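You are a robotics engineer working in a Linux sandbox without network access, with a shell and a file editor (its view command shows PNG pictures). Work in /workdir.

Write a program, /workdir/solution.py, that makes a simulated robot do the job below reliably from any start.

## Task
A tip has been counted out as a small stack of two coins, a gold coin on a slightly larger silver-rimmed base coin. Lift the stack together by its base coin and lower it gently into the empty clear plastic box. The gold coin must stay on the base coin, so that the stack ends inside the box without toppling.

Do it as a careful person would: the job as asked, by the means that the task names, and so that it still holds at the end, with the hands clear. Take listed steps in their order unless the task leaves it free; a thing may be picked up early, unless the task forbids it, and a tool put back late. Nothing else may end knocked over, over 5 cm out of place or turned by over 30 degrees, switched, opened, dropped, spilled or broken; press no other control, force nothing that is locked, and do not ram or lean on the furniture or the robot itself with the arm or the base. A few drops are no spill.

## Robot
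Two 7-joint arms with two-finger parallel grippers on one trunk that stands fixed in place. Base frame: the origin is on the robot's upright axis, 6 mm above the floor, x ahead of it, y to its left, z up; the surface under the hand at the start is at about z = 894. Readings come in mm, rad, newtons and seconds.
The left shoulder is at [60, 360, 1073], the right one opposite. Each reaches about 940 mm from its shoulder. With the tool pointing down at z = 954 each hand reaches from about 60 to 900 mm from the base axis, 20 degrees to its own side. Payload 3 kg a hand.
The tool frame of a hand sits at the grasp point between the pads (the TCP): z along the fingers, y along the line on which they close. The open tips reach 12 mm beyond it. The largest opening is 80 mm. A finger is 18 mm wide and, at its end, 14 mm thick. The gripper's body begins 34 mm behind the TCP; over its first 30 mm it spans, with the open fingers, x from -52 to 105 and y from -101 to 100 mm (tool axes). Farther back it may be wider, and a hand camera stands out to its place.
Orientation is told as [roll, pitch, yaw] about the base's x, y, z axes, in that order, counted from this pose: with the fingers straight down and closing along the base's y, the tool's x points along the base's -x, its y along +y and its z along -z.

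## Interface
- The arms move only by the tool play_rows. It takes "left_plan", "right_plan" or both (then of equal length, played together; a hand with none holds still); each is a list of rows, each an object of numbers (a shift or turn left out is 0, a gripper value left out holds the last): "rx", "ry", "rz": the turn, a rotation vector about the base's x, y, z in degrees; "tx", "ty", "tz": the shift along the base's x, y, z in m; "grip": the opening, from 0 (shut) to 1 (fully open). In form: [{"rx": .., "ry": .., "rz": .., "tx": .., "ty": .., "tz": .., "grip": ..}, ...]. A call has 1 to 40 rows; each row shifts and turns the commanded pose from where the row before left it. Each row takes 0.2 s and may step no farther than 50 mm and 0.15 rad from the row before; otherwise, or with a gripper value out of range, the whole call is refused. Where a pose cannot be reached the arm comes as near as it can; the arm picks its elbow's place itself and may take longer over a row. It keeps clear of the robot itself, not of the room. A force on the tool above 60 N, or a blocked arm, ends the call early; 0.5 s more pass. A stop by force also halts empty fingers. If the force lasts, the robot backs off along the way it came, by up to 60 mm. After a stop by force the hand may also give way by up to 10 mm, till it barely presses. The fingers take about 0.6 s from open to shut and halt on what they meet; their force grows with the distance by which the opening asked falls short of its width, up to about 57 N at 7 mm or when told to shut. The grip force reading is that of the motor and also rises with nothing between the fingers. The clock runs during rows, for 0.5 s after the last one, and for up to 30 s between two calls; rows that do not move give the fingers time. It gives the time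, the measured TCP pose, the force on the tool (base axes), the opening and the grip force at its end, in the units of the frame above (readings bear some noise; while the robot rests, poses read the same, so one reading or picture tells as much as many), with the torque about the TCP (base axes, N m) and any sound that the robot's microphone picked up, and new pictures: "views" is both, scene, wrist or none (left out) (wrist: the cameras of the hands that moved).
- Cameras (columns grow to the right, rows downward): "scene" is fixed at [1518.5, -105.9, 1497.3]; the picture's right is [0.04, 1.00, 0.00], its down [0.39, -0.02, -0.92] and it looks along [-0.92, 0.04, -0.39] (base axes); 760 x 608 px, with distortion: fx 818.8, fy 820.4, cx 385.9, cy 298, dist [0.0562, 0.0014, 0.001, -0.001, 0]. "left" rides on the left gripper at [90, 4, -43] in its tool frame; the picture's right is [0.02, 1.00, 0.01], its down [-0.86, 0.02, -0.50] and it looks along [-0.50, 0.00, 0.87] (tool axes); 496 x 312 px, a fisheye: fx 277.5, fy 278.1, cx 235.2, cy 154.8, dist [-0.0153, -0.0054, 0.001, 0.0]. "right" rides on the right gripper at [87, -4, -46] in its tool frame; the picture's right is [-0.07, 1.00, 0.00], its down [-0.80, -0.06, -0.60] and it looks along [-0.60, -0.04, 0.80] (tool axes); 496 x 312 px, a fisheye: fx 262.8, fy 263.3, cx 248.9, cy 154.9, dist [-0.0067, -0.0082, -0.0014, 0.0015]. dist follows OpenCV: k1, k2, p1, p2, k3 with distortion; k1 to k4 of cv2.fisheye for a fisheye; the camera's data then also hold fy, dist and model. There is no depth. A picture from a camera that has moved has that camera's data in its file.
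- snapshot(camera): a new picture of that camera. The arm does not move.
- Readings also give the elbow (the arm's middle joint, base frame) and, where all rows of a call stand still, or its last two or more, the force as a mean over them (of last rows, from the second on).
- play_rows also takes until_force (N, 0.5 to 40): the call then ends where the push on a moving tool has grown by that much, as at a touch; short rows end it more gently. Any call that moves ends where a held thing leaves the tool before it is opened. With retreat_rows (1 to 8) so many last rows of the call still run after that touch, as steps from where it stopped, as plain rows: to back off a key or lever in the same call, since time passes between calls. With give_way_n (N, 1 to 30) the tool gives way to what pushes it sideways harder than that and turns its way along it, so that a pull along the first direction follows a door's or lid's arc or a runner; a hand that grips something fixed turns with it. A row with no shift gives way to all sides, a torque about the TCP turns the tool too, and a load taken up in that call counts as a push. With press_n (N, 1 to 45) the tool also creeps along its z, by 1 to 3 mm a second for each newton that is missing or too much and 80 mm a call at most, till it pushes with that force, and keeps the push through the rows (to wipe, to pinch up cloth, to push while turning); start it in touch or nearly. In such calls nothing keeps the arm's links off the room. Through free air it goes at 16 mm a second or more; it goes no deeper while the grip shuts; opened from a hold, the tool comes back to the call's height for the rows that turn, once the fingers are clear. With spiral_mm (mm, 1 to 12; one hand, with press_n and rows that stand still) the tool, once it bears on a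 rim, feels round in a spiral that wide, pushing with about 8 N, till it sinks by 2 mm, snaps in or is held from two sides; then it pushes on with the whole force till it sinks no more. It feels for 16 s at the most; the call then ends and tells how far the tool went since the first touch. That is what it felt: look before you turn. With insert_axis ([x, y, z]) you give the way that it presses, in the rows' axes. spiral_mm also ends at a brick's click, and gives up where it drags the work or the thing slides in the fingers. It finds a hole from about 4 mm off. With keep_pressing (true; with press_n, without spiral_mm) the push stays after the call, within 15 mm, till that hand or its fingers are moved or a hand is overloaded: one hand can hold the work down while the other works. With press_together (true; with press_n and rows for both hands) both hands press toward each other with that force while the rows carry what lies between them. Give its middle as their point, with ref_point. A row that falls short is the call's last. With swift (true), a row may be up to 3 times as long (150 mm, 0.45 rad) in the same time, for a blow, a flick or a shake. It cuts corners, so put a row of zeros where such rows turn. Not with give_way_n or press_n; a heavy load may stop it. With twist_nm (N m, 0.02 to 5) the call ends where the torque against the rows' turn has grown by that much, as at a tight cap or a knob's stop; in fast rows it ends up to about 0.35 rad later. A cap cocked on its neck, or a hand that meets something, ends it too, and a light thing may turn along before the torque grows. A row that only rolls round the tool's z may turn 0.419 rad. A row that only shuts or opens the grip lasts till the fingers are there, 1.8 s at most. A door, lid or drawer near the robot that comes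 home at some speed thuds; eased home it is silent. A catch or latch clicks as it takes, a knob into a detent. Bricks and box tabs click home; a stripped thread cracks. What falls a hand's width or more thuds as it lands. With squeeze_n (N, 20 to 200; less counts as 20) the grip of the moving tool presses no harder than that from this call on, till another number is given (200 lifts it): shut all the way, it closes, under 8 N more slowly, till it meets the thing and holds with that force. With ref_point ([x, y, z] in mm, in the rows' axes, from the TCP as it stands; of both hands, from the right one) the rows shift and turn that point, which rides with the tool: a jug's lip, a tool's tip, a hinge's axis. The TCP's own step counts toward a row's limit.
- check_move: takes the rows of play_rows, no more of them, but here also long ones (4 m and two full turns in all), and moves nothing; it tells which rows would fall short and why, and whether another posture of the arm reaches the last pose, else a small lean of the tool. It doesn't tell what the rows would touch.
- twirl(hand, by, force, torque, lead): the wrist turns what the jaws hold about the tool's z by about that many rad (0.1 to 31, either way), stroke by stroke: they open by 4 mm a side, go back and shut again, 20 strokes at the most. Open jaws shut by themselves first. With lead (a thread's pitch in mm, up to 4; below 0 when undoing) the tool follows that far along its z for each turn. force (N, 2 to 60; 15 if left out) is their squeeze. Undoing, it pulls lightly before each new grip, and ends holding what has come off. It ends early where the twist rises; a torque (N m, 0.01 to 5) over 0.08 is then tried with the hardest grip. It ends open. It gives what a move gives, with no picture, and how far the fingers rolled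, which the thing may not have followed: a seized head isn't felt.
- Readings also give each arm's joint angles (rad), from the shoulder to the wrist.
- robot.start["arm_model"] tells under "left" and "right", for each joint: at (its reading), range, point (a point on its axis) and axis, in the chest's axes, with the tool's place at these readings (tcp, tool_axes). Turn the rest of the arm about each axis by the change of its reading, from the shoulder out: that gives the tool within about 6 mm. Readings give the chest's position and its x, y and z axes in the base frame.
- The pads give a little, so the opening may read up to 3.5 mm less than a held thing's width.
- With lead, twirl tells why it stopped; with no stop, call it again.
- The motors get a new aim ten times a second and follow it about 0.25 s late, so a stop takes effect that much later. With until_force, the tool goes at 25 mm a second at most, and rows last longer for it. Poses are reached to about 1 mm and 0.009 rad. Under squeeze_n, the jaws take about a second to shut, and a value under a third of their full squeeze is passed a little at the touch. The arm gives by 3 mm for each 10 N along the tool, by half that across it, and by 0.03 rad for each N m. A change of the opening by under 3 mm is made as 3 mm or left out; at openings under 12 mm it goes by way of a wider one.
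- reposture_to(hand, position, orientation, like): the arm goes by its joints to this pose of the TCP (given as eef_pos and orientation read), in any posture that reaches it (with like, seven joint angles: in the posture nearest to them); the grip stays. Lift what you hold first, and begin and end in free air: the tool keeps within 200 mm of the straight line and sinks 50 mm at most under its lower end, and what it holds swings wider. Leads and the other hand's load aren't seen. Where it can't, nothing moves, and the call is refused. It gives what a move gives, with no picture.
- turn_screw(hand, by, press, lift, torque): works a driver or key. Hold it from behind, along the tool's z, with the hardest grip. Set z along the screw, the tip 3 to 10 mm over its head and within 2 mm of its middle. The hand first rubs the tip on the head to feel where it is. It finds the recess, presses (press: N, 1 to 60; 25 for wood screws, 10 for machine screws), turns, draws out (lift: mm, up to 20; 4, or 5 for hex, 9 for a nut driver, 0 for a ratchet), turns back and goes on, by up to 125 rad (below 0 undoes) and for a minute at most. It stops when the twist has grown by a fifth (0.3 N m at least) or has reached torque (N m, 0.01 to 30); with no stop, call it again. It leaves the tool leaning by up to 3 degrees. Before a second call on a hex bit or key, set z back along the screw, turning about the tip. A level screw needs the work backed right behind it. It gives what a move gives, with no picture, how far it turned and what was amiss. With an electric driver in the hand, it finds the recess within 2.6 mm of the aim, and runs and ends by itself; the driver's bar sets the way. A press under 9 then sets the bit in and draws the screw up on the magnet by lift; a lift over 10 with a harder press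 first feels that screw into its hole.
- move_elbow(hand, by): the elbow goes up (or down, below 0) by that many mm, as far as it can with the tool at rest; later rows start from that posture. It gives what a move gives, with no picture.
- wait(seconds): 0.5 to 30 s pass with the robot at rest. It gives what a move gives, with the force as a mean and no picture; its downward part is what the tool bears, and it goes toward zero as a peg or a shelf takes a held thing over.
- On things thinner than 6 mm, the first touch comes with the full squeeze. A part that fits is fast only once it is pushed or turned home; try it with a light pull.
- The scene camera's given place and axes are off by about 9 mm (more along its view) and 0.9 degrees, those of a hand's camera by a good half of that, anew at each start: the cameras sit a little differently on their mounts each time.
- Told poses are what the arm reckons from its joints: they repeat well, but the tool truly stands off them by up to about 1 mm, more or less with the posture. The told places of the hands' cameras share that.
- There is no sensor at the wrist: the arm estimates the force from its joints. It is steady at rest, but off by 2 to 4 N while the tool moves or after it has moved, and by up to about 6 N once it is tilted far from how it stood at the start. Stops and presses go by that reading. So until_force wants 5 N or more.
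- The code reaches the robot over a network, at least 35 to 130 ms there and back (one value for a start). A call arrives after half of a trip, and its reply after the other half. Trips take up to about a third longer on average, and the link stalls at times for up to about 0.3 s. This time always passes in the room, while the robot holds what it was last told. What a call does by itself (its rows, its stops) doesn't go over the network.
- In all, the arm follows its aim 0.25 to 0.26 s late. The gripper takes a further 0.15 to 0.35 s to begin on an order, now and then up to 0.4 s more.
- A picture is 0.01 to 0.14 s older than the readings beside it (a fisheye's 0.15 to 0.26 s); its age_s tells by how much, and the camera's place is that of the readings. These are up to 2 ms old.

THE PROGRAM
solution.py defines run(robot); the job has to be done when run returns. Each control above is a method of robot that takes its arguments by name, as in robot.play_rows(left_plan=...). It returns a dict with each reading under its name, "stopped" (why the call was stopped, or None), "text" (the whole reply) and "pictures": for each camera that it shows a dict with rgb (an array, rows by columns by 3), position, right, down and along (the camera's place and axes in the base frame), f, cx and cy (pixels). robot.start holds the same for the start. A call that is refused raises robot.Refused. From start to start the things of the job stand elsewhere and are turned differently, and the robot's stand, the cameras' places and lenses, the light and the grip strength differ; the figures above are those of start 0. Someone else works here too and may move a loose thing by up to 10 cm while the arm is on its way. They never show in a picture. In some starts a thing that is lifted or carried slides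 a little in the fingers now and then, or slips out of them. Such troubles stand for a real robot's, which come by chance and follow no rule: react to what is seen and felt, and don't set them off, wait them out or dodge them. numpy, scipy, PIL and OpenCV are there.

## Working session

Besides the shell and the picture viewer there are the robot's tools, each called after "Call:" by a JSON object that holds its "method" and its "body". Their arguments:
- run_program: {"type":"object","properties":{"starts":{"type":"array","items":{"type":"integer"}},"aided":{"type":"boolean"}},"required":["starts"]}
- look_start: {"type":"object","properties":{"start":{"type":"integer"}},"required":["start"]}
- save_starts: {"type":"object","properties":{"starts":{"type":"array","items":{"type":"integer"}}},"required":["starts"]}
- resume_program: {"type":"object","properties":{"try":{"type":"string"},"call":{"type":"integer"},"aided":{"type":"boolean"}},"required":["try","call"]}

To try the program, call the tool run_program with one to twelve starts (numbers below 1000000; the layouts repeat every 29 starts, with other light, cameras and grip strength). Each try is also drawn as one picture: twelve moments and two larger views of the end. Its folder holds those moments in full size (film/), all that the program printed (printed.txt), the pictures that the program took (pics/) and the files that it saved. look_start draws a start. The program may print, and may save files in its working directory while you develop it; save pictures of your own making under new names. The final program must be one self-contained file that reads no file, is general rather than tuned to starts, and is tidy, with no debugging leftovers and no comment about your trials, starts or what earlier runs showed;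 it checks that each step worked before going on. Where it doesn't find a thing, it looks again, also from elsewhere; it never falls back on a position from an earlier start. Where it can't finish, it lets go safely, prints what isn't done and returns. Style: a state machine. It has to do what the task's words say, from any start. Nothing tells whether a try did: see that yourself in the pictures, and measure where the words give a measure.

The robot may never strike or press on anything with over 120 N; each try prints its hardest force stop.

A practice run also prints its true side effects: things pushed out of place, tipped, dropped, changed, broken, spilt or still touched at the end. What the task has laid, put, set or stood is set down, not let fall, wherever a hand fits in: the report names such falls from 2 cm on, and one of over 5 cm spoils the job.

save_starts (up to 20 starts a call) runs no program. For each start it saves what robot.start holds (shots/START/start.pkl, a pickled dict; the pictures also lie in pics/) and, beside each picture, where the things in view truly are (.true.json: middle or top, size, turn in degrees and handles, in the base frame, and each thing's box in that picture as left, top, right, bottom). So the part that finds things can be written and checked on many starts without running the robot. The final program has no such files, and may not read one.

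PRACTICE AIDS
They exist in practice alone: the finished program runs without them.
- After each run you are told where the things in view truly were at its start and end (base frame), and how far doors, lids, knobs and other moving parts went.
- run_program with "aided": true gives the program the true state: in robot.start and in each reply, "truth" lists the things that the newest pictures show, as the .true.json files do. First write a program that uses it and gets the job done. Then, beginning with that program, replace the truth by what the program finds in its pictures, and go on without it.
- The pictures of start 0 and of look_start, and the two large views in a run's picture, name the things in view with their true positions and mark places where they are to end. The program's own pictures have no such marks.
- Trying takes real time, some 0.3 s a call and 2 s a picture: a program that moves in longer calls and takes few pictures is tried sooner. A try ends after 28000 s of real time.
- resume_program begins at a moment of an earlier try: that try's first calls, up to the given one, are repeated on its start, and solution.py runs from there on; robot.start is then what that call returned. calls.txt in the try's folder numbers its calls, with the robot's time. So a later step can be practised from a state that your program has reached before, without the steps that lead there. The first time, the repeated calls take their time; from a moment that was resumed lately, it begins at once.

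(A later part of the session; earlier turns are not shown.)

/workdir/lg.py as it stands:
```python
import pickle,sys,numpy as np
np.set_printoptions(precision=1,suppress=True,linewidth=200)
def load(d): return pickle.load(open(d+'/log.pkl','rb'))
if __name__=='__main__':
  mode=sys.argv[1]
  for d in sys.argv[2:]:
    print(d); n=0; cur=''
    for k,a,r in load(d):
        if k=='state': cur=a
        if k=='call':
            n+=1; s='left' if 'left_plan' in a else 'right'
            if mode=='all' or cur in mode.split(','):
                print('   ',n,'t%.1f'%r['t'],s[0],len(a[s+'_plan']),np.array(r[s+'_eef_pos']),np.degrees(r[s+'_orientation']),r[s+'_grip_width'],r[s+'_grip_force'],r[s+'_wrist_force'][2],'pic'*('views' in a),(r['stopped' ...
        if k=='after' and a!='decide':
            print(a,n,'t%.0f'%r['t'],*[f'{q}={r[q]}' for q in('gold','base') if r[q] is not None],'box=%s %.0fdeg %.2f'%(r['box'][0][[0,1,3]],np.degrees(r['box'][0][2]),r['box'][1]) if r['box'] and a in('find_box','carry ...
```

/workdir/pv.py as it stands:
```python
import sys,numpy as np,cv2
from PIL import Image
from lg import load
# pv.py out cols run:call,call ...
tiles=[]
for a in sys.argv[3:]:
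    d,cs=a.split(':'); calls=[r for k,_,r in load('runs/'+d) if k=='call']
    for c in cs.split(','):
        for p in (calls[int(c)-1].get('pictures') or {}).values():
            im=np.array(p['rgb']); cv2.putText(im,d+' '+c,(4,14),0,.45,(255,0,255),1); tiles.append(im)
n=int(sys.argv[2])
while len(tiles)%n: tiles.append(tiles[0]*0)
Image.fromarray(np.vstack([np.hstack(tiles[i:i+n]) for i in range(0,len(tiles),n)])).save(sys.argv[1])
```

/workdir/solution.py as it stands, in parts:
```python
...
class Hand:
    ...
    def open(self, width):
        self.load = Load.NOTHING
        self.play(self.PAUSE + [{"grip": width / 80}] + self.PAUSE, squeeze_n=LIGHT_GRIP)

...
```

Call:
{"method": "run_program", "body": {"starts": [106,107,108,109,110,111]}}

```text
start 106: the program ran to its end; ended at 83 s after 29 calls; force stops 0; side effects: none; picture: runs/014_start106/film.png
truly, at the start (base frame, mm): two euro coin middle [631.0, 88.0, 899.0], turned -85.0 degrees; note box middle [673.0, -156.0, 936.0], turned -155.0 degrees; fifty cent coin middle [631.0, 88.0, 901.0], turned -85.0 degrees; receipt pad middle [631.0, 88.0, 895.0], turned -85.0 degrees; player card middle [746.0, -26.0, 939.0], turned -88.0 degrees; pay out key middle [790.0, 126.0, 925.0], slid to -0.0 (shut 0.0, open 2.0); ok key middle [794.0, 75.0, 925.0], slid to -0.0 (shut 0.0, open 2.0); player card middle [782.0, -25.0, 939.0], turned -88.0 degrees; plus five key middle [828.0, 129.0, 925.0], slid to -0.0 (shut 0.0, open 2.0); plus ten key middle [832.0, 78.0, 925.0], slid to -0.0 (shut 0.0, open 2.0); player card middle [818.0, -24.0, 939.0], turned -88.0 degrees; player card middle [854.0, -22.0, 939.0], turned -88.0 degrees; card rack middle [816.0, -24.0,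 905.0], turned -88.0 degrees; card terminal middle [860.0, 106.0, 920.0], turned -85.0 degrees; player card middle [890.0, -21.0, 939.0], turned -88.0 degrees
truly, at the end (base frame, mm): two euro coin middle [673.0, -156.0, 896.0], turned -103.0 degrees; note box middle [673.0, -155.0, 936.0], turned -155.0 degrees; fifty cent coin middle [674.0, -157.0, 898.0], turned -103.0 degrees; player card middle [746.0, -26.0, 939.0], turned -88.0 degrees; zero key middle [783.0, -149.0, 911.0], slid to -0.0 (shut 0.0, open 2.0); comma key middle [785.0, -177.0, 911.0], slid to -0.0 (shut 0.0, open 2.0); equals key middle [788.0, -205.0, 911.0], slid to -0.0 (shut 0.0, open 2.0); player card middle [782.0, -25.0, 939.0], turned -88.0 degrees; one key middle [809.0, -147.0, 911.0], slid to -0.0 (shut 0.0, open 2.0); two key middle [811.0, -175.0, 911.0], slid to -0.0 (shut 0.0, open 2.0); plus key middle [790.0, -233.0, 911.0], slid to -0.0 (shut 0.0, open 2.0); three key middle [813.0, -203.0, 911.0], slid to -0.0 (shut 0.0, open 2.0); minus key middle [816.0, -231.0, 911.0], slid to -0.0 (shut 0.0, open 2.0); four key middle [835.0, -145.0, 911.0], slid to -0.0 (shut 0.0, open 2.0); five key middle [837.0, -173.0, 911.0], slid to -0.0 (shut 0.0, open 2.0); player card middle [818.0, -24.0, 939.0], turned -88.0 degrees
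truly, parts that move: pay out key slides from 0 (shut) to 2 (open) mm: -0 at the start, -0 to -0 on the way, -0 at the end; ok key slides from 0 (shut) to 2 (open) mm: -0 at the start, -0 to -0 on the way, -0 at the end; plus five key slides from 0 (shut) to 2 (open) mm: -0 at the start, -0 to -0 on the way, -0 at the end; plus ten key slides from 0 (shut) to 2 (open) mm: -0 at the start, -0 to -0 on the way, -0 at the end; zero key slides from 0 (shut) to 2 (open) mm: -0 at the start, -0 to -0 on the way, -0 at the end; comma key slides from 0 (shut) to 2 (open) mm: -0 at the start, -0 to -0 on the way, -0 at the end; equals key slides from 0 (shut) to 2 (open) mm: -0 at the start, -0 to -0 on the way, -0 at the end; one key slides from 0 (shut) to 2 (open) mm: -0 at the start, -0 to -0 on the way, -0 at the end
Done: the coins lie stacked in the box.
SgbAGCLRgbF

start 107: the program ran to its end; ended at 78 s after 29 calls; force stops 0; side effects: none; picture: runs/014_start107/film.png
truly, at the start (base frame, mm): two euro coin middle [645.0, 29.0, 902.0], turned -95.0 degrees; note box middle [514.0, -107.0, 939.0], turned -128.0 degrees; fifty cent coin middle [645.0, 29.0, 904.0], turned -95.0 degrees; receipt pad middle [645.0, 29.0, 898.0], turned -95.0 degrees; pay out key middle [808.0, 40.0, 928.0], slid to -0.0 (shut 0.0, open 2.0); plus key middle [747.0, -314.0, 914.0], slid to -0.0 (shut 0.0, open 2.0); ok key middle [804.0, -12.0, 928.0], slid to -0.0 (shut 0.0, open 2.0); equals key middle [749.0, -286.0, 914.0], slid to -0.0 (shut 0.0, open 2.0); comma key middle [752.0, -258.0, 914.0], slid to -0.0 (shut 0.0, open 2.0); minus key middle [772.0, -316.0, 914.0], slid to -0.0 (shut 0.0, open 2.0); plus five key middle [846.0, 37.0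, 928.0], slid to -0.0 (shut 0.0, open 2.0)
truly, at the end (base frame, mm): two euro coin middle [516.0, -109.0, 899.0], turned -90.0 degrees; note box middle [512.0, -106.0, 939.0], turned -128.0 degrees; fifty cent coin middle [507.0, -103.0, 901.0], turned -89.0 degrees; receipt pad middle [645.0, 28.0, 898.0], turned -95.0 degrees; player card middle [759.0, -121.0, 942.0], turned -103.0 degrees; player card middle [794.0, -128.0, 942.0], turned -103.0 degrees; zero key middle [754.0, -230.0, 914.0], slid to -0.0 (shut 0.0, open 2.0); comma key middle [752.0, -258.0, 914.0], slid to -0.0 (shut 0.0, open 2.0); one key middle [780.0, -232.0, 914.0], slid to -0.0 (shut 0.0, open 2.0); ok key middle [804.0, -12.0, 928.0], slid to -0.0 (shut 0.0, open 2.0); equals key middle [749.0, -286.0, 914.0], slid to -0.0 (shut 0.0, open 2.0); player card middle [829.0, -136.0, 942.0], turned -103.0 degrees; two key middle [778.0, -260.0, 914.0], slid to -0.0 (shut 0.0, open 2.0); plus key middle [747.0, -314.0, 914.0], slid to -0.0 (shut 0.0, open 2.0); three key middle [775.0, -288.0, 914.0], slid to -0.0 (shut 0.0, open 2.0); four key middle [806.0, -235.0, 914.0], slid to -0.0 (shut 0.0, open 2.0)
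truly, parts that move: pay out key slides from 0 (shut) to 2 (open) mm: -0 at the start, -0 to -0 on the way, -0 at the end; plus key slides from 0 (shut) to 2 (open) mm: -0 at the start, -0 to -0 on the way, -0 at the end; ok key slides from 0 (shut) to 2 (open) mm: -0 at the start, -0 to -0 on the way, -0 at the end; equals key slides from 0 (shut) to 2 (open) mm: -0 at the start, -0 to -0 on the way, -0 at the end; comma key slides from 0 (shut) to 2 (open) mm: -0 at the start, -0 to -0 on the way, -0 at the end; minus key slides from 0 (shut) to 2 (open) mm: -0 at the start, -0 to -0 on the way, -0 at the end; plus five key slides from 0 (shut) to 2 (open) mm: -0 at the start, -0 to -0 on the way, -0 at the end; plus ten key slides from 0 (shut) to 2 (open) mm: -0 at the start, -0 to -0 on the way, -0 at the end
Done: the coins lie stacked in the box.
SgbAGCLRgbF

start 108: the program ran to its end; ended at 78 s after 29 calls; force stops 0; side effects: none; picture: runs/014_start108/film.png
truly, at the start (base frame, mm): two euro coin middle [693.0, 90.0, 906.0], turned -90.0 degrees; note box middle [658.0, -91.0, 943.0], turned 123.0 degrees; fifty cent coin middle [693.0, 90.0, 909.0], turned -90.0 degrees; plus key middle [827.0, -241.0, 919.0], slid to -0.0 (shut 0.0, open 2.0); receipt pad middle [693.0, 90.0, 902.0], turned -90.0 degrees; equals key middle [827.0, -213.0, 919.0], slid to -0.0 (shut 0.0, open 2.0); comma key middle [827.0, -185.0, 919.0], slid to -0.0 (shut 0.0, open 2.0)
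truly, at the end (base frame, mm): two euro coin middle [660.0, -91.0, 903.0], turned -117.0 degrees; note box middle [658.0, -91.0, 943.0], turned 123.0 degrees; fifty cent coin middle [660.0, -91.0, 906.0], turned -117.0 degrees; player card middle [823.0, -35.0, 947.0], turned -97.0 degrees; receipt pad middle [694.0, 88.0, 902.0], turned -90.0 degrees; player card middle [859.0, -39.0, 947.0], turned -97.0 degrees; zero key middle [827.0, -157.0, 919.0], slid to -0.0 (shut 0.0, open 2.0); comma key middle [827.0, -185.0, 919.0], slid to -0.0 (shut 0.0, open 2.0); one key middle [853.0, -157.0, 919.0], slid to -0.0 (shut 0.0, open 2.0); equals key middle [827.0, -213.0, 919.0], slid to -0.0 (shut 0.0, open 2.0); player card middle [895.0, -44.0, 947.0], turned -97.0 degrees; two key middle [853.0, -185.0, 919.0], slid to -0.0 (shut 0.0, open 2.0); ok key middle [855.0, 65.0, 933.0], slid to -0.0 (shut 0.0, open 2.0); plus key middle [827.0, -241.0, 919.0], slid to -0.0 (shut 0.0, open 2.0); four key middle [879.0, -157.0, 919.0], slid to -0.0 (shut 0.0, open 2.0); three key middle [853.0, -213.0, 919.0], slid to -0.0 (shut 0.0, open 2.0)
truly, parts that move: plus key slides from 0 (shut) to 2 (open) mm: -0 at the start, -0 to -0 on the way, -0 at the end; equals key slides from 0 (shut) to 2 (open) mm: -0 at the start, -0 to -0 on the way, -0 at the end; comma key slides from 0 (shut) to 2 (open) mm: -0 at the start, -0 to -0 on the way, -0 at the end; ok key slides from 0 (shut) to 2 (open) mm: -0 at the start, -0 to -0 on the way, -0 at the end; pay out key slides from 0 (shut) to 2 (open) mm: -0 at the start, -0 to -0 on the way, -0 at the end; plus ten key slides from 0 (shut) to 2 (open) mm: -0 at the start, -0 to -0 on the way, -0 at the end; plus five key slides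 from 0 (shut) to 2 (open) mm: -0 at the start, -0 to -0 on the way, -0 at the end; zero key slides from 0 (shut) to 2 (open) mm: -0 at the start, -0 to -0 on the way, -0 at the end
Done: the coins lie stacked in the box.
SgbAGCLRgbF

start 109: the program ran to its end; ended at 76 s after 28 calls; force stops 0; side effects: none; picture: runs/014_start109/film.png
truly, at the start (base frame, mm): two euro coin middle [655.0, 53.0, 898.0], turned -95.0 degrees; note box middle [640.0, -232.0, 935.0], turned 150.0 degrees; fifty cent coin middle [655.0, 53.0, 900.0], turned -95.0 degrees; receipt pad middle [655.0, 53.0, 894.0], turned -95.0 degrees; plus key middle [760.0, -288.0, 910.0], slid to -0.0 (shut 0.0, open 2.0); equals key middle [763.0, -260.0, 910.0], slid to -0.0 (shut 0.0, open 2.0); comma key middle [765.0, -233.0, 910.0], slid to -0.0 (shut 0.0, open 2.0); minus key middle [786.0, -290.0, 910.0], slid to -0.0 (shut 0.0, open 2.0); three key middle [789.0, -263.0, 910.0], slid to -0.0 (shut 0.0, open 2.0); zero key middle [767.0, -205.0, 910.0], slid to -0.0 (shut 0.0, open 2.0)
truly, at the end (base frame, mm): two euro coin middle [640.0, -233.0, 895.0], turned -81.0 degrees; note box middle [640.0, -232.0, 935.0], turned 150.0 degrees; fifty cent coin middle [641.0, -231.0, 897.0], turned -81.0 degrees; comma key middle [765.0, -233.0, 910.0], slid to -0.0 (shut 0.0, open 2.0); equals key middle [763.0, -260.0, 910.0], slid to -0.0 (shut 0.0, open 2.0); zero key middle [767.0, -205.0, 910.0], slid to -0.0 (shut 0.0, open 2.0); plus key middle [760.0, -288.0, 910.0], slid to -0.0 (shut 0.0, open 2.0); two key middle [791.0, -235.0, 910.0], slid to -0.0 (shut 0.0, open 2.0); three key middle [789.0, -263.0, 910.0], slid to -0.0 (shut 0.0, open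 2.0); one key middle [793.0, -207.0, 910.0], slid to -0.0 (shut 0.0, open 2.0); minus key middle [786.0, -290.0, 910.0], slid to -0.0 (shut 0.0, open 2.0); player card middle [786.0, -94.0, 939.0], turned -91.0 degrees; five key middle [817.0, -237.0, 910.0], slid to -0.0 (shut 0.0, open 2.0); six key middle [814.0, -265.0, 910.0], slid to -0.0 (shut 0.0, open 2.0); four key middle [819.0, -209.0, 910.0], slid to -0.0 (shut 0.0, open 2.0); times key middle [812.0, -293.0, 910.0], slid to -0.0 (shut 0.0, open 2.0)
truly, parts that move: plus key slides from 0 (shut) to 2 (open) mm: -0 at the start, -0 to -0 on the way, -0 at the end; equals key slides from 0 (shut) to 2 (open) mm: -0 at the start, -0 to -0 on the way, -0 at the end; comma key slides from 0 (shut) to 2 (open) mm: -0 at the start, -0 to -0 on the way, -0 at the end; minus key slides from 0 (shut) to 2 (open) mm: -0 at the start, -0 to -0 on the way, -0 at the end; three key slides from 0 (shut) to 2 (open) mm: -0 at the start, -0 to -0 on the way, -0 at the end; zero key slides from 0 (shut) to 2 (open) mm: -0 at the start, -0 to -0 on the way, -0 at the end; pay out key slides from 0 (shut) to 2 (open) mm: -0 at the start, -0 to -0 on the way, -0 at the end; ok key slides from 0 (shut) to 2 (open) mm: -0 at the start, -0 to -0 on the way, -0 at the end
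Done: the coins lie stacked in the box.
SgbAGCLRgbF

start 110: the program ran to its end; ended at 82 s after 30 calls; force stops 0; side effects: none; picture: runs/014_start110/film.png
truly, at the start (base frame, mm): two euro coin middle [674.0, 51.0, 904.0], turned -93.0 degrees; note box middle [669.0, -188.0, 941.0], turned 120.0 degrees; fifty cent coin middle [674.0, 51.0, 906.0], turned -93.0 degrees; receipt pad middle [674.0, 51.0, 900.0], turned -93.0 degrees; plus key middle [778.0, -269.0, 916.0], slid to -0.0 (shut 0.0, open 2.0); equals key middle [780.0, -241.0, 916.0], slid to -0.0 (shut 0.0, open 2.0); comma key middle [782.0, -213.0, 916.0], slid to -0.0 (shut 0.0, open 2.0)
truly, at the end (base frame, mm): two euro coin middle [669.0, -188.0, 901.0], turned -110.0 degrees; note box middle [669.0, -188.0, 941.0], turned 120.0 degrees; fifty cent coin middle [670.0, -188.0, 903.0], turned -107.0 degrees; zero key middle [784.0, -185.0, 916.0], slid to -0.0 (shut 0.0, open 2.0); comma key middle [782.0, -213.0, 916.0], slid to -0.0 (shut 0.0, open 2.0); equals key middle [780.0, -241.0, 916.0], slid to -0.0 (shut 0.0, open 2.0); plus key middle [778.0, -269.0, 916.0], slid to -0.0 (shut 0.0, open 2.0); one key middle [810.0, -187.0, 916.0], slid to -0.0 (shut 0.0, open 2.0); two key middle [808.0, -215.0, 916.0], slid to -0.0 (shut 0.0, open 2.0); player card middle [823.0, -100.0, 945.0], turned -86.0 degrees; three key middle [806.0, -243.0, 916.0], slid to -0.0 (shut 0.0, open 2.0); minus key middle [804.0, -270.0, 916.0], slid to -0.0 (shut 0.0, open 2.0); four key middle [836.0, -189.0, 916.0], slid to -0.0 (shut 0.0, open 2.0); five key middle [834.0, -216.0, 916.0], slid to -0.0 (shut 0.0, open 2.0); six key middle [832.0, -244.0, 916.0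], slid to -0.0 (shut 0.0, open 2.0); times key middle [830.0, -272.0, 916.0], slid to -0.0 (shut 0.0, open 2.0)
truly, parts that move: plus key slides from 0 (shut) to 2 (open) mm: -0 at the start, -0 to -0 on the way, -0 at the end; equals key slides from 0 (shut) to 2 (open) mm: -0 at the start, -0 to -0 on the way, -0 at the end; comma key slides from 0 (shut) to 2 (open) mm: -0 at the start, -0 to -0 on the way, -0 at the end; ok key slides from 0 (shut) to 2 (open) mm: -0 at the start, -0 to -0 on the way, -0 at the end; pay out key slides from 0 (shut) to 2 (open) mm: -0 at the start, -0 to -0 on the way, -0 at the end; plus ten key slides from 0 (shut) to 2 (open) mm: -0 at the start, -0 to -0 on the way, -0 at the end; plus five key slides from 0 (shut) to 2 (open) mm: -0 at the start, -0 to -0 on the way, -0 at the end; zero key slides from 0 (shut) to 2 (open) mm: -0 at the start, -0 to -0 on the way, -0 at the end
Done: the coins lie stacked in the box.
SgbAGCbCLRgbF

start 111: the program ran to its end; ended at 70 s after 25 calls; force stops 0; side effects: tub coin was pushed out of place; picture: runs/014_start111/film.png
truly, at the start (base frame, mm): two euro coin middle [630.0, 54.0, 913.0], turned -95.0 degrees; note box middle [572.0, -71.0, 950.0], turned 31.0 degrees; fifty cent coin middle [630.0, 54.0, 915.0], turned -95.0 degrees; receipt pad middle [630.0, 54.0, 909.0], turned -95.0 degrees; comma key middle [722.0, -230.0, 925.0], slid to -0.0 (shut 0.0, open 2.0); equals key middle [719.0, -258.0, 925.0], slid to -0.0 (shut 0.0, open 2.0); zero key middle [724.0, -203.0, 925.0], slid to -0.0 (shut 0.0, open 2.0); plus key middle [717.0, -286.0, 925.0], slid to -0.0 (shut 0.0, open 2.0); player card middle [732.0, -77.0, 953.0],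 turned -96.0 degrees; pay out key middle [794.0, 67.0, 939.0], slid to -0.0 (shut 0.0, open 2.0); two key middle [747.0, -233.0, 925.0], slid to -0.0 (shut 0.0, open 2.0); three key middle [745.0, -261.0, 925.0], slid to -0.0 (shut 0.0, open 2.0); one key middle [750.0, -205.0, 925.0], slid to -0.0 (shut 0.0, open 2.0); minus key middle [743.0, -288.0, 925.0], slid to -0.0 (shut 0.0, open 2.0); player card middle [768.0, -81.0, 953.0], turned -96.0 degrees; mug middle [599.0, 583.0, 950.0], turned 124.0 degrees
truly, at the end (base frame, mm): two euro coin middle [614.0, 15.0, 913.0], turned -98.0 degrees; note box middle [572.0, -71.0, 950.0], turned 31.0 degrees; fifty cent coin middle [571.0, -76.0, 910.0], turned 80.0 degrees; player card middle [732.0, -77.0, 953.0], turned -96.0 degrees; receipt pad middle [627.0, 53.0, 909.0], turned -94.0 degrees; player card middle [768.0, -81.0, 953.0], turned -96.0 degrees; zero key middle [724.0, -203.0, 925.0], slid to -0.0 (shut 0.0, open 2.0); player card middle [804.0, -84.0, 953.0], turned -96.0 degrees; comma key middle [722.0, -230.0, 925.0], slid to -0.0 (shut 0.0, open 2.0); ok key middle [790.0, 15.0, 939.0], slid to -0.0 (shut 0.0, open 2.0); one key middle [750.0, -205.0, 925.0], slid to -0.0 (shut 0.0, open 2.0); card rack middle [802.0, -84.0, 919.0], turned -96.0 degrees; equals key middle [719.0, -258.0, 925.0], slid to -0.0 (shut 0.0, open 2.0); two key middle [747.0, -233.0, 925.0], slid to -0.0 (shut 0.0, open 2.0); four key middle [776.0, -207.0, 925.0], slid to -0.0 (shut 0.0, open 2.0); player card middle [840.0, -88.0, 953.0], turned -96.0 degrees
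truly, parts that move: comma key slides from 0 (shut) to 2 (open) mm: -0 at the start, -0 to -0 on the way, -0 at the end; equals key slides from 0 (shut) to 2 (open) mm: -0 at the start, -0 to -0 on the way, -0 at the end; zero key slides from 0 (shut) to 2 (open) mm: -0 at the start, -0 to -0 on the way, -0 at the end; plus key slides from 0 (shut) to 2 (open) mm: -0 at the start, -0 to -0 on the way, -0 at the end; pay out key slides from 0 (shut) to 2 (open) mm: -0 at the start, -0 to -0 on the way, -0 at the end; two key slides from 0 (shut) to 2 (open) mm: -0 at the start, -0 to -0 on the way, -0 at the end; three key slides from 0 (shut) to 2 (open) mm: -0 at the start, -0 to -0 on the way, -0 at the end; one key slides from 0 (shut) to 2 (open) mm: -0 at the start, -0 to -0 on the way, -0 at the end
Done: the coins lie stacked in the box.
SgbAGC[after_slip]gbF
```

```bash
cd /workdir && python lg.py grip,carry,lower,release runs/014_start107 runs/014_start110 runs/014_start111 | cut -c1-150; python lg.py lower runs/014_start10[689] | grep -E "^ |grip|carry" | cut -c1-150; python pv.py v/m.png 3 014_start107:19,23,25 014_start110:19 014_start111:19,20
```

```text
runs/014_start107
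survey 1 t0  yaw 0 w 80.0
find_gold 5 t18 gold=[645.   29.7 906.8]  yaw 46 w 80.0
find_box 7 t24 gold=[645.   29.7 906.8] box=[ 515.4 -107.6  893.7] 232deg 0.42 yaw 23 w 80.0
approach 15 t42 gold=[644.9  29.7 902.7]  yaw 0 w 41.0
    16 t45.6 l 34 [644.5  30.4 912.2] [0.  0.1 0. ] 41.0 0.1 -0.7  stopped in row 17 (left hand): the force on the to 
    17 t47.5 l 23 [645.3  29.9 912.5] [0.  0.1 0. ] 41.0 0.1 -0.8  stopped in row 6 (left hand): the force on the too 
    18 t49.4 l 3 [645.3  29.8 912.6] [0.  0.1 0. ] 23.8 35.8 -0.9   
grip 18 t49 gold=[644.9  29.7 902.7] box=[ 513.4 -107.9  896.1] 232deg 0.51 yaw 0 w 23.8
    19 t52.2 l 11 [ 512.9 -108.8 1007.7] [0.1 0.1 5.8] 23.8 35.2 -0.6 pic  
carry 19 t52 gold=[644.9  29.7 902.7] box=[ 514.2 -107.9  895.1] 232deg 0.46 yaw 6 w 23.8
    20 t54.5 l 8 [ 514.2 -107.1  955. ] [-0.2 -0.3  5.8] 23.8 35.8 -1.0 pic  
    21 t57.2 l 15 [ 514.5 -108.1  947.9] [0.1 0.1 5.8] 23.8 35.9 0.5  stopped in row 11 (left hand): the force on the to 
lower 21 t57 gold=[644.9  29.7 902.7]  yaw 6 w 23.8
    22 t58.8 l 5 [ 514.5 -108.1  947.9] [0.1 0.1 6.3] 30.0 0.1 -0.7   
release 22 t59  yaw 6 w 30.0
find_gold 26 t70 gold=[ 507.9 -103.3  902.9] base=[ 513.9 -108.3  901.9]  yaw 46 w 30.0
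find_box 28 t76 gold=[ 507.9 -103.3  902.9] base=[ 513.9 -108.3  901.9] box=[ 511.8 -106.1  896.1] 232deg 0.52 yaw 23 w 30.0
finish 29 t78 gold=[ 507.9 -103.3  902.9] base=[ 513.9 -108.3  901.9]  yaw -0 w 30.0
runs/014_start110
survey 1 t0  yaw 0 w 80.0
find_gold 5 t20 gold=[674.6  50.6 906.6]  yaw 46 w 80.0
find_box 7 t26 gold=[674.6  50.6 906.6] box=[ 668.  -187.9  900.4] 120deg 0.53 yaw 23 w 80.0
approach 15 t42 gold=[674.7  50.7 908.5]  yaw 0 w 40.3
    16 t47.0 r 34 [674.9  50.8 915.6] [ 0.  -0.1  0.2] 40.3 0.0 2.5  stopped in row 20 (right hand): the force on the t 
    17 t48.9 r 20 [674.9  50.7 915.6] [-0.1 -0.1  0.2] 40.3 0.0 2.7  stopped in row 6 (right hand): the force on the to 
    18 t50.4 r 3 [674.9  50.7 915.6] [ 0.  -0.1  0.2] 24.2 33.8 2.5   
grip 18 t50 gold=[674.7  50.7 908.5] box=[ 669.3 -188.   898.9] 120deg 0.53 yaw 0 w 24.2
    19 t53.5 r 12 [ 668.9 -188.  1010.9] [ -0.2   0.4 -13.9] 24.2 33.9 1.4 pic  
carry 19 t54  yaw -14 w 24.2
find_box 21 t58 box=[ 669.1 -187.8  898.5] 120deg 0.52 yaw 23 w 24.1
    22 t61.2 r 8 [ 669.5 -187.5 1011.4] [ -0.2   0.1 -14.1] 24.1 34.2 1.2 pic  
carry 22 t61 box=[ 669.1 -187.8  898.5] 120deg 0.52 yaw -14 w 24.1
    23 t66.1 r 26 [ 669.5 -188.2  951.1] [  0.1  -0.2 -14.1] 24.2 33.8 3.9  stopped in row 20 (right hand): the force on the t 
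lower 23 t66  yaw -14 w 24.2
    24 t67.7 r 5 [ 669.6 -187.5  951. ] [  0.   -0.2 -14.1] 30.3 0.1 2.6   
release 24 t68  yaw -14 w 30.3
find_gold 27 t75 gold=[ 670.6 -188.2  905.4]  yaw -40 w 30.3
find_box 29 t80 gold=[ 670.6 -188.2  905.4] box=[ 669.5 -187.2  898.6] 120deg 0.46 yaw 23 w 30.3
finish 30 t82 gold=[ 670.6 -188.2  905.4]  yaw 0 w 30.3
runs/014_start111
survey 1 t0  yaw 0 w 80.1
find_gold 5 t19 gold=[630.4  54.4 912.5]  yaw 46 w 80.1
find_box 7 t25 gold=[630.4  54.4 912.5] box=[572.1 -70.5 904.3] 31deg 0.57 yaw 23 w 80.1
approach 15 t44 gold=[630.3  54.4 914.2]  yaw -80 w 41.1
    16 t47.6 l 33 [630.1  54.  924.2] [  0.3   0.1 -79.9] 41.1 0.0 1.2  stopped in row 16 (left hand): the force on the to 
    17 t49.3 l 23 [630.2  54.2 924. ] [ -0.1  -0.1 -79.9] 41.1 0.0 1.7  stopped in row 6 (left hand): the force on the too 
    18 t51.3 l 3 [630.2  54.3 924. ] [ -0.1  -0.1 -79.9] 24.0 30.1 1.0   
grip 18 t51 gold=[630.3  54.4 914.2] box=[572.4 -70.3 907.4] 31deg 0.55 yaw -80 w 24.0
    19 t53.7 l 10 [ 572.4  -69.9 1018.7] [   0.1    0.2 -102.3] 7.5 0.0 0.7 pic stopped in row 10 (left hand): the held thing left 
carry 19 t54 gold=[630.3  54.4 914.2] box=[572.4 -70.3 907.4] 31deg 0.55 yaw -102 w 7.5
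after_slip 19 t54  yaw -102 w 7.5
find_gold 22 t63 gold=[570.8 -75.6 912.7]  yaw -40 w 0.0
find_box 24 t68 gold=[570.8 -75.6 912.7] box=[572.1 -70.4 907.4] 31deg 0.56 yaw 23 w 0.0
finish 25 t70 gold=[570.8 -75.6 912.7]  yaw -0 w 0.0
grip 18 t52 gold=[630.8  87.8 897.9] box=[ 672.4 -156.   893.4] 206deg 0.49 yaw -0 w 24.1
carry 19 t55 gold=[630.8  87.8 897.9] box=[ 672.4 -156.   893.4] 206deg 0.45 yaw -18 w 24.1
    20 t57.2 r 8 [ 672.3 -155.4  953.7] [  0.1  -0.1 -17.7] 24.1 27.0 1.5 pic  
    21 t60.4 r 15 [ 672.9 -156.3  945.8] [  0.   -0.1 -17.8] 24.1 27.2 0.5  stopped in row 12 (right hand): the force on the t 
grip 18 t49 gold=[692.2  90.6 903. ] box=[658.1 -90.2 897.5] 123deg 0.61 yaw 18 w 23.7
carry 19 t52 gold=[692.2  90.6 903. ] box=[658.9 -90.2 897.5] 123deg 0.48 yaw -10 w 23.7
    20 t54.6 l 8 [659.2 -89.3 957.1] [ 0.1 -0.3 -9.6] 23.7 35.7 -0.2 pic  
    21 t57.0 l 15 [659.1 -90.3 952.5] [ 0.1  0.2 -9.6] 23.7 36.6 1.1  stopped in row 9 (left hand): the force on the too 
grip 18 t51 gold=[654.7  53.6 899.7] box=[ 639.1 -231.8  891.6] 150deg 0.56 yaw 0 w 23.8
carry 19 t54 gold=[654.7  53.6 899.7] box=[ 639.1 -231.8  891.6] 150deg 0.46 yaw 14 w 23.8
    20 t56.9 r 8 [ 639.1 -231.1  952.1] [-0.3 -0.1 14.1] 23.8 37.3 -0.2 pic  
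    21 t59.8 r 15 [ 639.9 -232.4  944. ] [ 0.  -0.2 14. ] 23.8 36.9 -1.3  stopped in row 12 (right hand): the force on the t 
```

View /workdir/v/m.png

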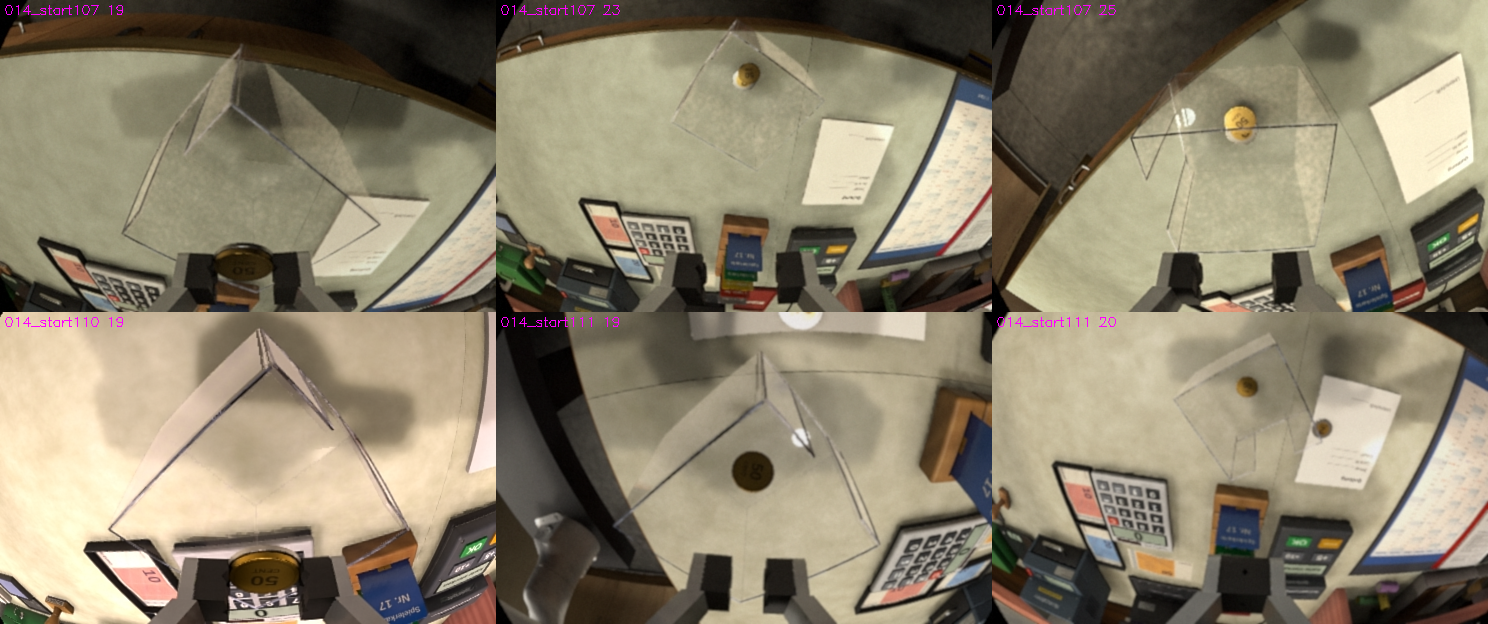

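```bash
cd /workdir && ls runs | tr '\n' ' '; echo; for r in 006 007 008 009 010 011; do for d in runs/${r}_*; do echo "== $d: $(wc -l < $d/printed.txt)"; done; done | tr '\n' ' '; echo; cat lib0.py; cat dropbody.py
```

```text
003_start2 004_start2 004_start3 004_start6 005_start0 005_start1 005_start12 005_start13 005_start14 005_start17 005_start25 005_start4 005_start5 005_start7 005_start8 005_start9 006_start14 006_start25 007_start0 007_start12 007_start14 007_start17 007_start22 007_start25 008_start14 008_start17 008_start25 009_start0 009_start1 009_start5 010_start1 010_start2 011_start0 011_start2 012_start1 012_start2 012_start3 012_start5 013_start100 013_start101 013_start102 013_start103 013_start104 013_start105 014_start106 014_start107 014_start108 014_start109 014_start110 014_start111 
== runs/006_start14: 0 == runs/006_start25: 0 == runs/007_start0: 0 == runs/007_start12: 0 == runs/007_start14: 0 == runs/007_start17: 0 == runs/007_start22: 0 == runs/007_start25: 0 == runs/008_start14: 0 == runs/008_start17: 0 == runs/008_start25: 0 == runs/009_start0: 2 == runs/009_start1: 2 == runs/009_start5: 2 == runs/010_start1: 2 == runs/010_start2: 2 == runs/011_start0: 6 == runs/011_start2: 6 
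import numpy as np, pickle, time
from scipy.spatial.transform import Rotation as Rot
LOG=[]
R0=np.diag([-1.,1,-1])
class Arm:
    def __init__(s,robot,side):
        s.r=robot; s.side=side; s.last=robot.start
    def g(s,k): return np.array(s.last[s.side+'_'+k])
    @property
    def pos(s): return s.g('eef_pos')
    @property
    def rot(s): return Rot.from_euler('xyz',s.g('orientation'))
    def play(s,rows,tag='',**k):
        s.last=s.r.play_rows(**{s.side+'_plan':rows},**k)
        LOG.append((tag,s.side,s.last))
        return s.last
    def go(s,p,rot=None,grip=None,step=40,hold=0,tag='',**k):
        d=np.array(p,float)-s.pos
        if rot is None: rv=np.zeros(3)
        else:
            if np.isscalar(rot): rot=Rot.from_euler('z',rot,degrees=True)
            rv=(rot*s.rot.inv()).as_rotvec()
        n=int(max(1,np.ceil(np.linalg.norm(d)/step),np.ceil(np.linalg.norm(rv)/0.14)))
        row=dict(zip(('tx','ty','tz','rx','ry','rz'),map(float,np.r_[d/1000/n,np.degrees(rv)/n])))
        if grip is not None: row['grip']=grip/80
        return s.play([dict(row) for _ in range(n)]+[{'tx':0.}]*hold,tag=tag+' ->'+str(np.round(p,1)),**k)
def truth(rep,name):
    for t in (rep['truth']['things'] if isinstance(rep['truth'],dict) else rep['truth']):
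        if t['name']==name: return t
def run(robot):
    K={}
    def upd(r):
        for n in('two euro coin','fifty cent coin','note box','receipt pad'):
            t=truth(r,n) if r.get('truth') else None
            if t: K[n[0]]=t
        LOG.clear()
        return r
    upd(robot.start)
    C=lambda:np.array(K['t']['centre'][:2]); G=lambda:np.array(K['f']['centre'][:2])
    T=K['n']['foot_top_z'][0]
    a=Arm(robot,'left'); o=Arm(robot,'right')
    o.go([380,-480,1250]); a.last=o.last
    upd(a.go([*C(),T+130],-50,hold=1,views='wrist'))
    def pick(p,yaw,op=36):
        z=min(K['t']['foot_top_z'][0],K['f']['foot_top_z'][0])+12
        a.go([*p,z+9],yaw,grip=op,hold=1)
        a.go([*p,z+3],yaw)
        a.go([*p,z-5],yaw,step=1.5,until_force=5)
        return upd(a.play([{'grip':0}],squeeze_n=20))
    def letgo():
        upd(a.play([{'grip':.4},{'tx':0},{'tz':.01}]))
    out=[]
    wrap=lambda y:(y+110)%180-110
    for i in range(N):
        h,tilt,ax=conds[i%len(conds)]
        pick(C(),20)
        z0=a.pos[2]
        P=np.array(K['r']['centre'][:2])
        a.go([*a.pos[:2],T+26],step=10)
        upd(a.go([*P,T+18+h],Rot.from_euler(ax+'z',[tilt,20],degrees=True),step=15,hold=1))
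        pre=(float(a.g('grip_width')),K['t']['tilt'],(G()-C()).tolist(),K['t']['centre'][2]-T,float(a.pos[2]-z0))
        upd(a.play([{'grip':30/80}]+[{'tx':0}]*1,views='wrist'))
        d=G()-C()
        out.append(((h,tilt,ax),pre,d.tolist(),(C()-P).tolist(),K['f']['tilt'],K['t']['tilt']))
        pickle.dump(out,open('drops.pkl','wb'))
        for _ in range(4):
            d=G()-C(); n=np.linalg.norm(d); ang=np.degrees(np.arctan2(d[1],d[0]))
            if n>11:
                pick(G()+d/n*4,wrap(ang))
                upd(a.go([*a.pos[:2],T+30],step=10,views='wrist'))
                q=C()+a.pos[:2]-G()
                a.go([*q,T+25],step=10,hold=1); a.go([*q,T+8],step=1.5,until_force=5); letgo()
            elif n>3:
                pick((C()+G())/2,wrap(ang+90),36+n); letgo()
            else: break
        else: return
        pick(C(),-70); letgo()
```

```bash
cd /workdir && cat drops.py; for d in runs/009_start0 runs/010_start1 runs/011_start0; do echo "=== $d"; sed -n '/^def run/,$p' $d/solution.py; done; cat runs/009*/printed.txt runs/010*/printed.txt runs/011*/printed.txt | cut -c1-400; ls runs/00[678]*/*.pkl; tail -2 runs/006_start14/solution.py runs/007_start0/solution.py runs/008_start14/solution.py | cut -c1-200
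```

```text
import pickle,sys,numpy as np,collections
D=collections.defaultdict(list)
for d in sys.argv[1:]:
    L=pickle.load(open(d+'/drops.pkl','rb'))
    for c,pre,off,sh,tf,tt in L:
        if pre[0]>23.5 and np.hypot(*pre[2])<2 and pre[3]>15: D[c].append('%.0f'%np.hypot(*off))
    for c in D: D[c].append('|')
for c,v in D.items(): print(c,' '.join(v))
=== runs/009_start0
def run(robot):
    Job(robot).run()


# ---- development harness (not part of the final program)
import pickle, traceback, time
def _wrap(job, log):
    for st in State:
        n = st.name.lower()
        if hasattr(job, n):
            def mk(f, n):
                def g():
                    log.append(('state', n, None))
                    try: return f()
                    finally:
                        h = job.hand
                        log.append(('after', n, dict(gold=job.gold and job.gold.place.copy(), base=job.base and job.base.place.copy(), box=job.box and (job.box.pose, job.box.score), counter=job.counter, side=h and h.side, mount=h and h.mount.copy(), pos=h and h.reading('eef_pos'), yaw=h and h.yaw, w=h and h.reading('grip_width'), t=h and h.reply['t'], hints=(list(job.coin_hints), list(job.box_hints)))))
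                return g
            setattr(job, n, mk(getattr(job, n), n))
class _Robot:
    def __init__(s, r, log): s.r, s.log, s.start, s.Refused = r, log, r.start, r.Refused
    def play_rows(s, **k):
        try: r = s.r.play_rows(**k)
        except s.Refused as e: print('REFUSED', e); raise
        s.log.append(('call', k, r)); return r
def run(robot):
    log = [('start', None, robot.start)]
    job = Job(_Robot(robot, log))
    if 'inject' in globals(): inject(job, log)
    _wrap(job, log)
    try: job.run()
    finally:
        pickle.dump(log, open('log.pkl', 'wb'))
        ab = dict(survey='S', decide='', find_gold='g', find_base='e', find_box='b', approach='A', grip='G', carry='C', lower='L', release='R', finish='F')
        print(''.join(ab.get(n, '[%s]' % n) for k, n, _ in log if k == 'state'))
=== runs/010_start1
def run(robot):
    Job(robot).run()


# ---- development harness (not part of the final program)
import pickle, traceback, time
def _wrap(job, log):
    for st in State:
        n = st.name.lower()
        if hasattr(job, n):
            def mk(f, n):
                def g():
                    log.append(('state', n, None))
                    try: return f()
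                    finally:
                        h = job.hand
                        log.append(('after', n, dict(gold=job.gold and job.gold.place.copy(), base=job.base and job.base.place.copy(), box=job.box and (job.box.pose, job.box.score), counter=job.counter, side=h and h.side, mount=h and h.mount.copy(), pos=h and h.reading('eef_pos'), yaw=h and h.yaw, w=h and h.reading('grip_width'), t=h and h.reply['t'], hints=(list(job.coin_hints), list(job.box_hints)))))
                return g
            setattr(job, n, mk(getattr(job, n), n))
class _Robot:
    def __init__(s, r, log): s.r, s.log, s.start, s.Refused = r, log, r.start, r.Refused
    def play_rows(s, **k):
        try: r = s.r.play_rows(**k)
        except s.Refused as e: print('REFUSED', e); raise
        s.log.append(('call', k, r)); return r
def run(robot):
    log = [('start', None, robot.start)]
    job = Job(_Robot(robot, log))
    if 'inject' in globals(): inject(job, log)
    _wrap(job, log)
    try: job.run()
    finally:
        pickle.dump(log, open('log.pkl', 'wb'))
        ab = dict(survey='S', decide='', find_gold='g', find_base='e', find_box='b', approach='A', grip='G', carry='C', lower='L', release='R', finish='F')
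        print(''.join(ab.get(n, '[%s]' % n) for k, n, _ in log if k == 'state'))
=== runs/011_start0
def run(robot):
    K={}
    def upd(r):
        for n in('two euro coin','fifty cent coin','note box','receipt pad'):
            t=truth(r,n) if r.get('truth') else None
            if t: K[n[0]]=t
        LOG.clear(); return r
    upd(robot.start)
    C=lambda:np.array(K['t']['centre'][:2]); G=lambda:np.array(K['f']['centre'][:2])
    T=K['n']['foot_top_z'][0]; P=C()
    a=Arm(robot,'left')
    upd(a.go([*C(),T+130],0,hold=1,views='wrist'))
    for sq in (60,20,60,20,60,20):
        for yaw in (-70,0):
            p=(C()+G())/2
            a.go([*p,T+32],yaw,grip=44,hold=1); a.go([*p,T+22],yaw)
            a.go([*p,T+10],yaw,step=1,until_force=5)
            upd(a.play([{'grip':0},{'tx':0}],squeeze_n=sq,views='wrist'))
            if yaw: a.play([{'grip':.5},{'tx':0},{'tz':.012}])
        w=a.g('grip_width'); t0=a.last['t']; o=[]
        for i in range(7):
            upd(a.go([P[0]+(-1)**i*25*(i>0),P[1],T+75],-20*(i%2),step=6,hold=1,views='wrist'))
            o.append('%.1f'%(K['t']['centre'][2]-a.pos[2]))
            if a.g('grip_width')<w-.7: break
        print(sq,w,a.g('grip_force'),'held %.0fs'%(a.last['t']-t0),a.g('grip_width'),' '.join(o))
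        if a.g('grip_width')>21:
            a.go([*C(),T+28],0,step=8); a.go([*C(),T+10],0,step=1,until_force=5)
        upd(a.play([{'grip':.5},{'tx':0},{'tz':.02},{'tz':.02},{'tx':0}],views='wrist'))
        if np.linalg.norm(G()-C())>12: break
Done: the stack is in the box.
SgbAGCLRgbF
Not done: the stack is not in the box, as the hand can't get at the base coin.
SgbAGC[after_slip]eb[restack][give_up]
Done: the stack is in the box.
SgbAGCLRgbF
Done: the stack is in the box.
SgbAGCb[hand_over]gbgbA[after_block]gbA[after_block]gbAGCLRgbF
Done: the stack is in the box.
SgbAGC[after_slip]eb[after_slip]gbAGgbAGe[after_slip]gbAGgbAGe[after_slip]gbAGgbAGe[after_slip]gbAGgbAGeb[after_slip]gbF
60 23.5 57.7 held 18s 23.5 -10.4 -11.0 -10.2 -11.0 -10.8 -10.0 -9.9
20 24.5 16.5 held 18s 24.5 -10.5 -10.8 -10.3 -10.6 -11.0 -10.7 -10.8
60 23.5 57.3 held 18s 23.5 -10.2 -10.3 -11.1 -11.1 -10.7 -11.1 -10.5
20 24.5 16.5 held 18s 24.5 -10.7 -10.2 -10.6 -10.3 -10.5 -10.1 -10.2
60 23.5 56.8 held 18s 23.5 -10.1 -10.8 -10.9 -11.0 -10.3 -10.9 -10.2
20 24.2 0.1 held 15s 15.6 -10.5 -10.5 -10.5 -10.5 -10.3 -68.1
60 23.9 52.8 held 18s 23.9 -11.9 -11.2 -10.9 -11.7 -11.5 -11.6 -11.2
20 24.5 0.1 held 15s 14.3 -12.3 -11.5 -12.3 -11.5 -11.6 -66.2
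60 23.6 53.0 held 18s 23.6 -11.0 -11.1 -11.7 -11.4 -12.0 -11.8 -11.6
20 24.5 16.6 held 18s 24.5 -11.8 -11.4 -12.0 -11.2 -11.5 -11.6 -11.6
60 23.9 53.6 held 18s 23.9 -12.0 -11.8 -11.1 -11.3 -11.2 -11.4 -11.9
20 24.5 15.8 held 5s 22.9 -11.1 -67.1
runs/006_start14/drops.pkl
runs/006_start25/drops.pkl
runs/007_start0/drops.pkl
runs/007_start12/drops.pkl
runs/007_start14/drops.pkl
runs/007_start17/drops.pkl
runs/007_start22/drops.pkl
runs/007_start25/drops.pkl
runs/008_start14/drops.pkl
runs/008_start17/drops.pkl
runs/008_start25/drops.pkltail: option used in invalid context -- 2
```

```bash
cd /workdir && python drops.py runs/006*; echo; python drops.py runs/007*; echo; python drops.py runs/008*; for d in runs/006_start14 runs/007_start0 runs/008_start14; do grep -n "conds *=" $d/solution.py | cut -c1-250; done; sed -n '/^def run/,$p' runs/006_start14/solution.py | grep -n -A14 "for i in" | cut -c1-200; python - <<'E'
import pickle,glob
n=b=0
for f in sorted(glob.glob('/workdir/runs/00[678]*/drops.pkl')):
    L=pickle.load(open(f,'rb')); print(f[14:26],len(L),[(i,round(l[1][0],1)) for i,l in enumerate(L) if l[1][0]<23.5])
E
```

```text
(20, 30, 51) 1 1 20 3 4 1 2 0 | 2 1 1 |
(20, 80, 51) 5 4 3 2 1 1 2 1 | 1 3 0 1 6 |
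(20, 30, 41) 2 2 1 0 3 26 | 0 1 3 1 1 1 1 |
(20, 30, 105) 19 17 4 2 0 6 4 2 2 | 1 5 1 1 1 1 |
(45, 30, 51) 2 3 4 1 4 5 4 1 | 1 0 4 1 10 2 5 3 1 |
(20, 28, 51) 1 1 4 15 2 1 1 | 3 0 1 3 0 0 1 1 |

(38, 0, 'y') 0 0 1 0 1 1 0 1 0 0 0 1 0 0 0 0 1 1 0 1 0 0 0 0 | 0 0 1 1 0 0 0 0 1 0 0 0 0 0 1 0 1 0 0 1 1 0 0 0 | 0 0 0 0 0 0 0 0 0 1 0 1 0 0 0 0 1 1 0 0 0 0 0 0 | 0 0 0 1 1 0 1 0 1 1 0 0 0 1 1 0 0 0 0 0 0 0 0 | 0 0 1 0 1 1 0 0 1 0 0 0 1 1 0 1 0 0 1 1 0 0 1 0 | 0 1 0 0 1 0 1 0 0 1 0 0 1 1 1 0 0 0 1 1 0 0 1 0 |
(38, 5, 'y') 0 0 1 1 0 1 1 | 0 0 0 0 1 0 1 0 | 1 1 0 1 1 1 1 0 | 1 1 0 1 0 0 0 1 | 1 1 1 1 0 1 1 1 | 1 1 0 1 1 1 1 1 |
(38, 5, 'x') 1 1 1 0 1 0 1 0 | 0 1 1 0 1 1 1 0 | 1 0 0 0 0 1 0 0 | 0 0 0 1 1 0 1 | 0 0 1 1 1 1 1 0 | 1 0 0 0 1 0 1 1 |
(20, 0, 'y') 0 0 0 0 3 0 0 0 | 0 0 1 0 1 0 1 0 | 0 1 0 2 0 0 1 0 | 0 0 1 0 0 0 0 0 | 0 0 1 0 0 0 1 | 0 0 0 0 0 1 0 |

(38, 0, 'y') 2 1 1 1 21 0 2 22 1 28 11 | 12 0 0 15 0 | 0 13 0 0 1 14 0 0 4 3 6 0 0 11 5 10 1 4 0 0 1 1 0 0 |
(38, 5, 'y') 1 20 3 21 | 9 6 | 37 37 8 7 33 8 40 |
(38, 5, 'x') 22 20 27 0 | 23 0 | 36 9 3 19 3 0 34 39 |
(20, 0, 'y') 0 1 25 | 0 | 0 0 3 4 0 4 4 0 |
51:    conds=[(20,30,51),(20,80,51),(45,30,51),(20,30,41),(20,28,51),(20,30,105)]
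79:conds=[(38,0,'y'),(38,0,'y'),(38,5,'y'),(38,5,'x'),(20,0,'y'),(38,0,'y')]
79:conds=[(38,0,'y'),(38,0,'y'),(38,5,'y'),(38,5,'x'),(20,0,'y'),(38,0,'y')]
24:    for i in range(108):
25-        _,op,h=conds[i%6]
26-        a.go([*a.pos[:2],T+30],step=10)
27-        upd(a.go([*P,T+h],0,step=15,hold=2,views='wrist'))
28-        pre=(float(a.g('grip_width')),K['t']['tilt'],(G()-C()).tolist(),K['t']['centre'][2]-T,float(a.pos[2]-T))
29-        upd(a.play([{'grip':op/80}]+[{'tx':0}]*3,views='wrist'))
30-        d=G()-C()
31-        out.append(((sq,op,h),pre,d.tolist(),(C()-P).tolist(),K['f']['tilt'],K['t']['tilt']))
32-        pickle.dump(out,open('drops.pkl','wb'))
33-        sq=conds[(i+1)%6][0]
34-        wrap=lambda y:(y+90)%180-90
35-        ang=np.degrees(np.arctan2(d[1],d[0]))
36-        if np.linalg.norm(d)>12:
37-            pick(G()+d/np.linalg.norm(d)*2,wrap(ang),20)
38-            upd(a.go([*a.pos[:2],T+25],step=10,views='wrist'))
006_start14/ 108 [(46, 0.0)]
006_start25/ 108 [(0, 22.9), (24, 0.0), (31, 0.0), (32, 0.0), (33, 0.0), (34, 0.5), (35, 0.0), (36, 0.0), (37, 0.0)]
007_start0/d 48 [(26, 22.8)]
007_start12/ 48 []
007_start14/ 48 []
007_start17/ 48 [(5, 22.8), (45, 22.8)]
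007_start22/ 48 [(10, 20.5)]
007_start25/ 48 [(34, 22.9)]
008_start14/ 48 [(22, 0.0), (23, 0.0), (24, 0.0), (25, 0.9), (26, 0.0), (27, 0.0), (28, 0.5), (29, 0.0), (30, 0.0), (31, 0.7), (32, 0.0), (33, 0.0), (34, 0.0), (35, 0.0), (36, 0.0), (37, 0.0), (38, 0.0), (39, 0.0), (40, 0.0), (41, 0.0), (42, 0.0), (43, 0.5), (44, 0.0), (45, 0.5), (46, 0.5), (47, 0.0)]
008_start17/ 48 [(10, 0.0), (11, 0.0), (12, 0.0), (13, 0.0), (14, 0.0), (15, 0.0), (16, 0.0), (17, 0.0), (18, 0.0), (19, 0.0), (20, 0.0), (21, 0.0), (22, 0.0), (23, 0.0), (24, 0.0), (25, 0.0), (26, 0.0), (27, 0.0), (28, 0.0), (29, 0.0), (30, 0.0), (31, 0.0), (32, 0.0), (33, 0.0), (34, 0.0), (35, 0.0), (36, 0.0), (37, 0.0), (38, 0.0), (39, 0.0), (40, 0.0), (41, 0.0), (42, 0.0), (43, 0.0), (44, 0.0), (45, 0.0), (46, 0.0), (47, 0.0)]
008_start25/ 48 [(20, 22.9)]
```

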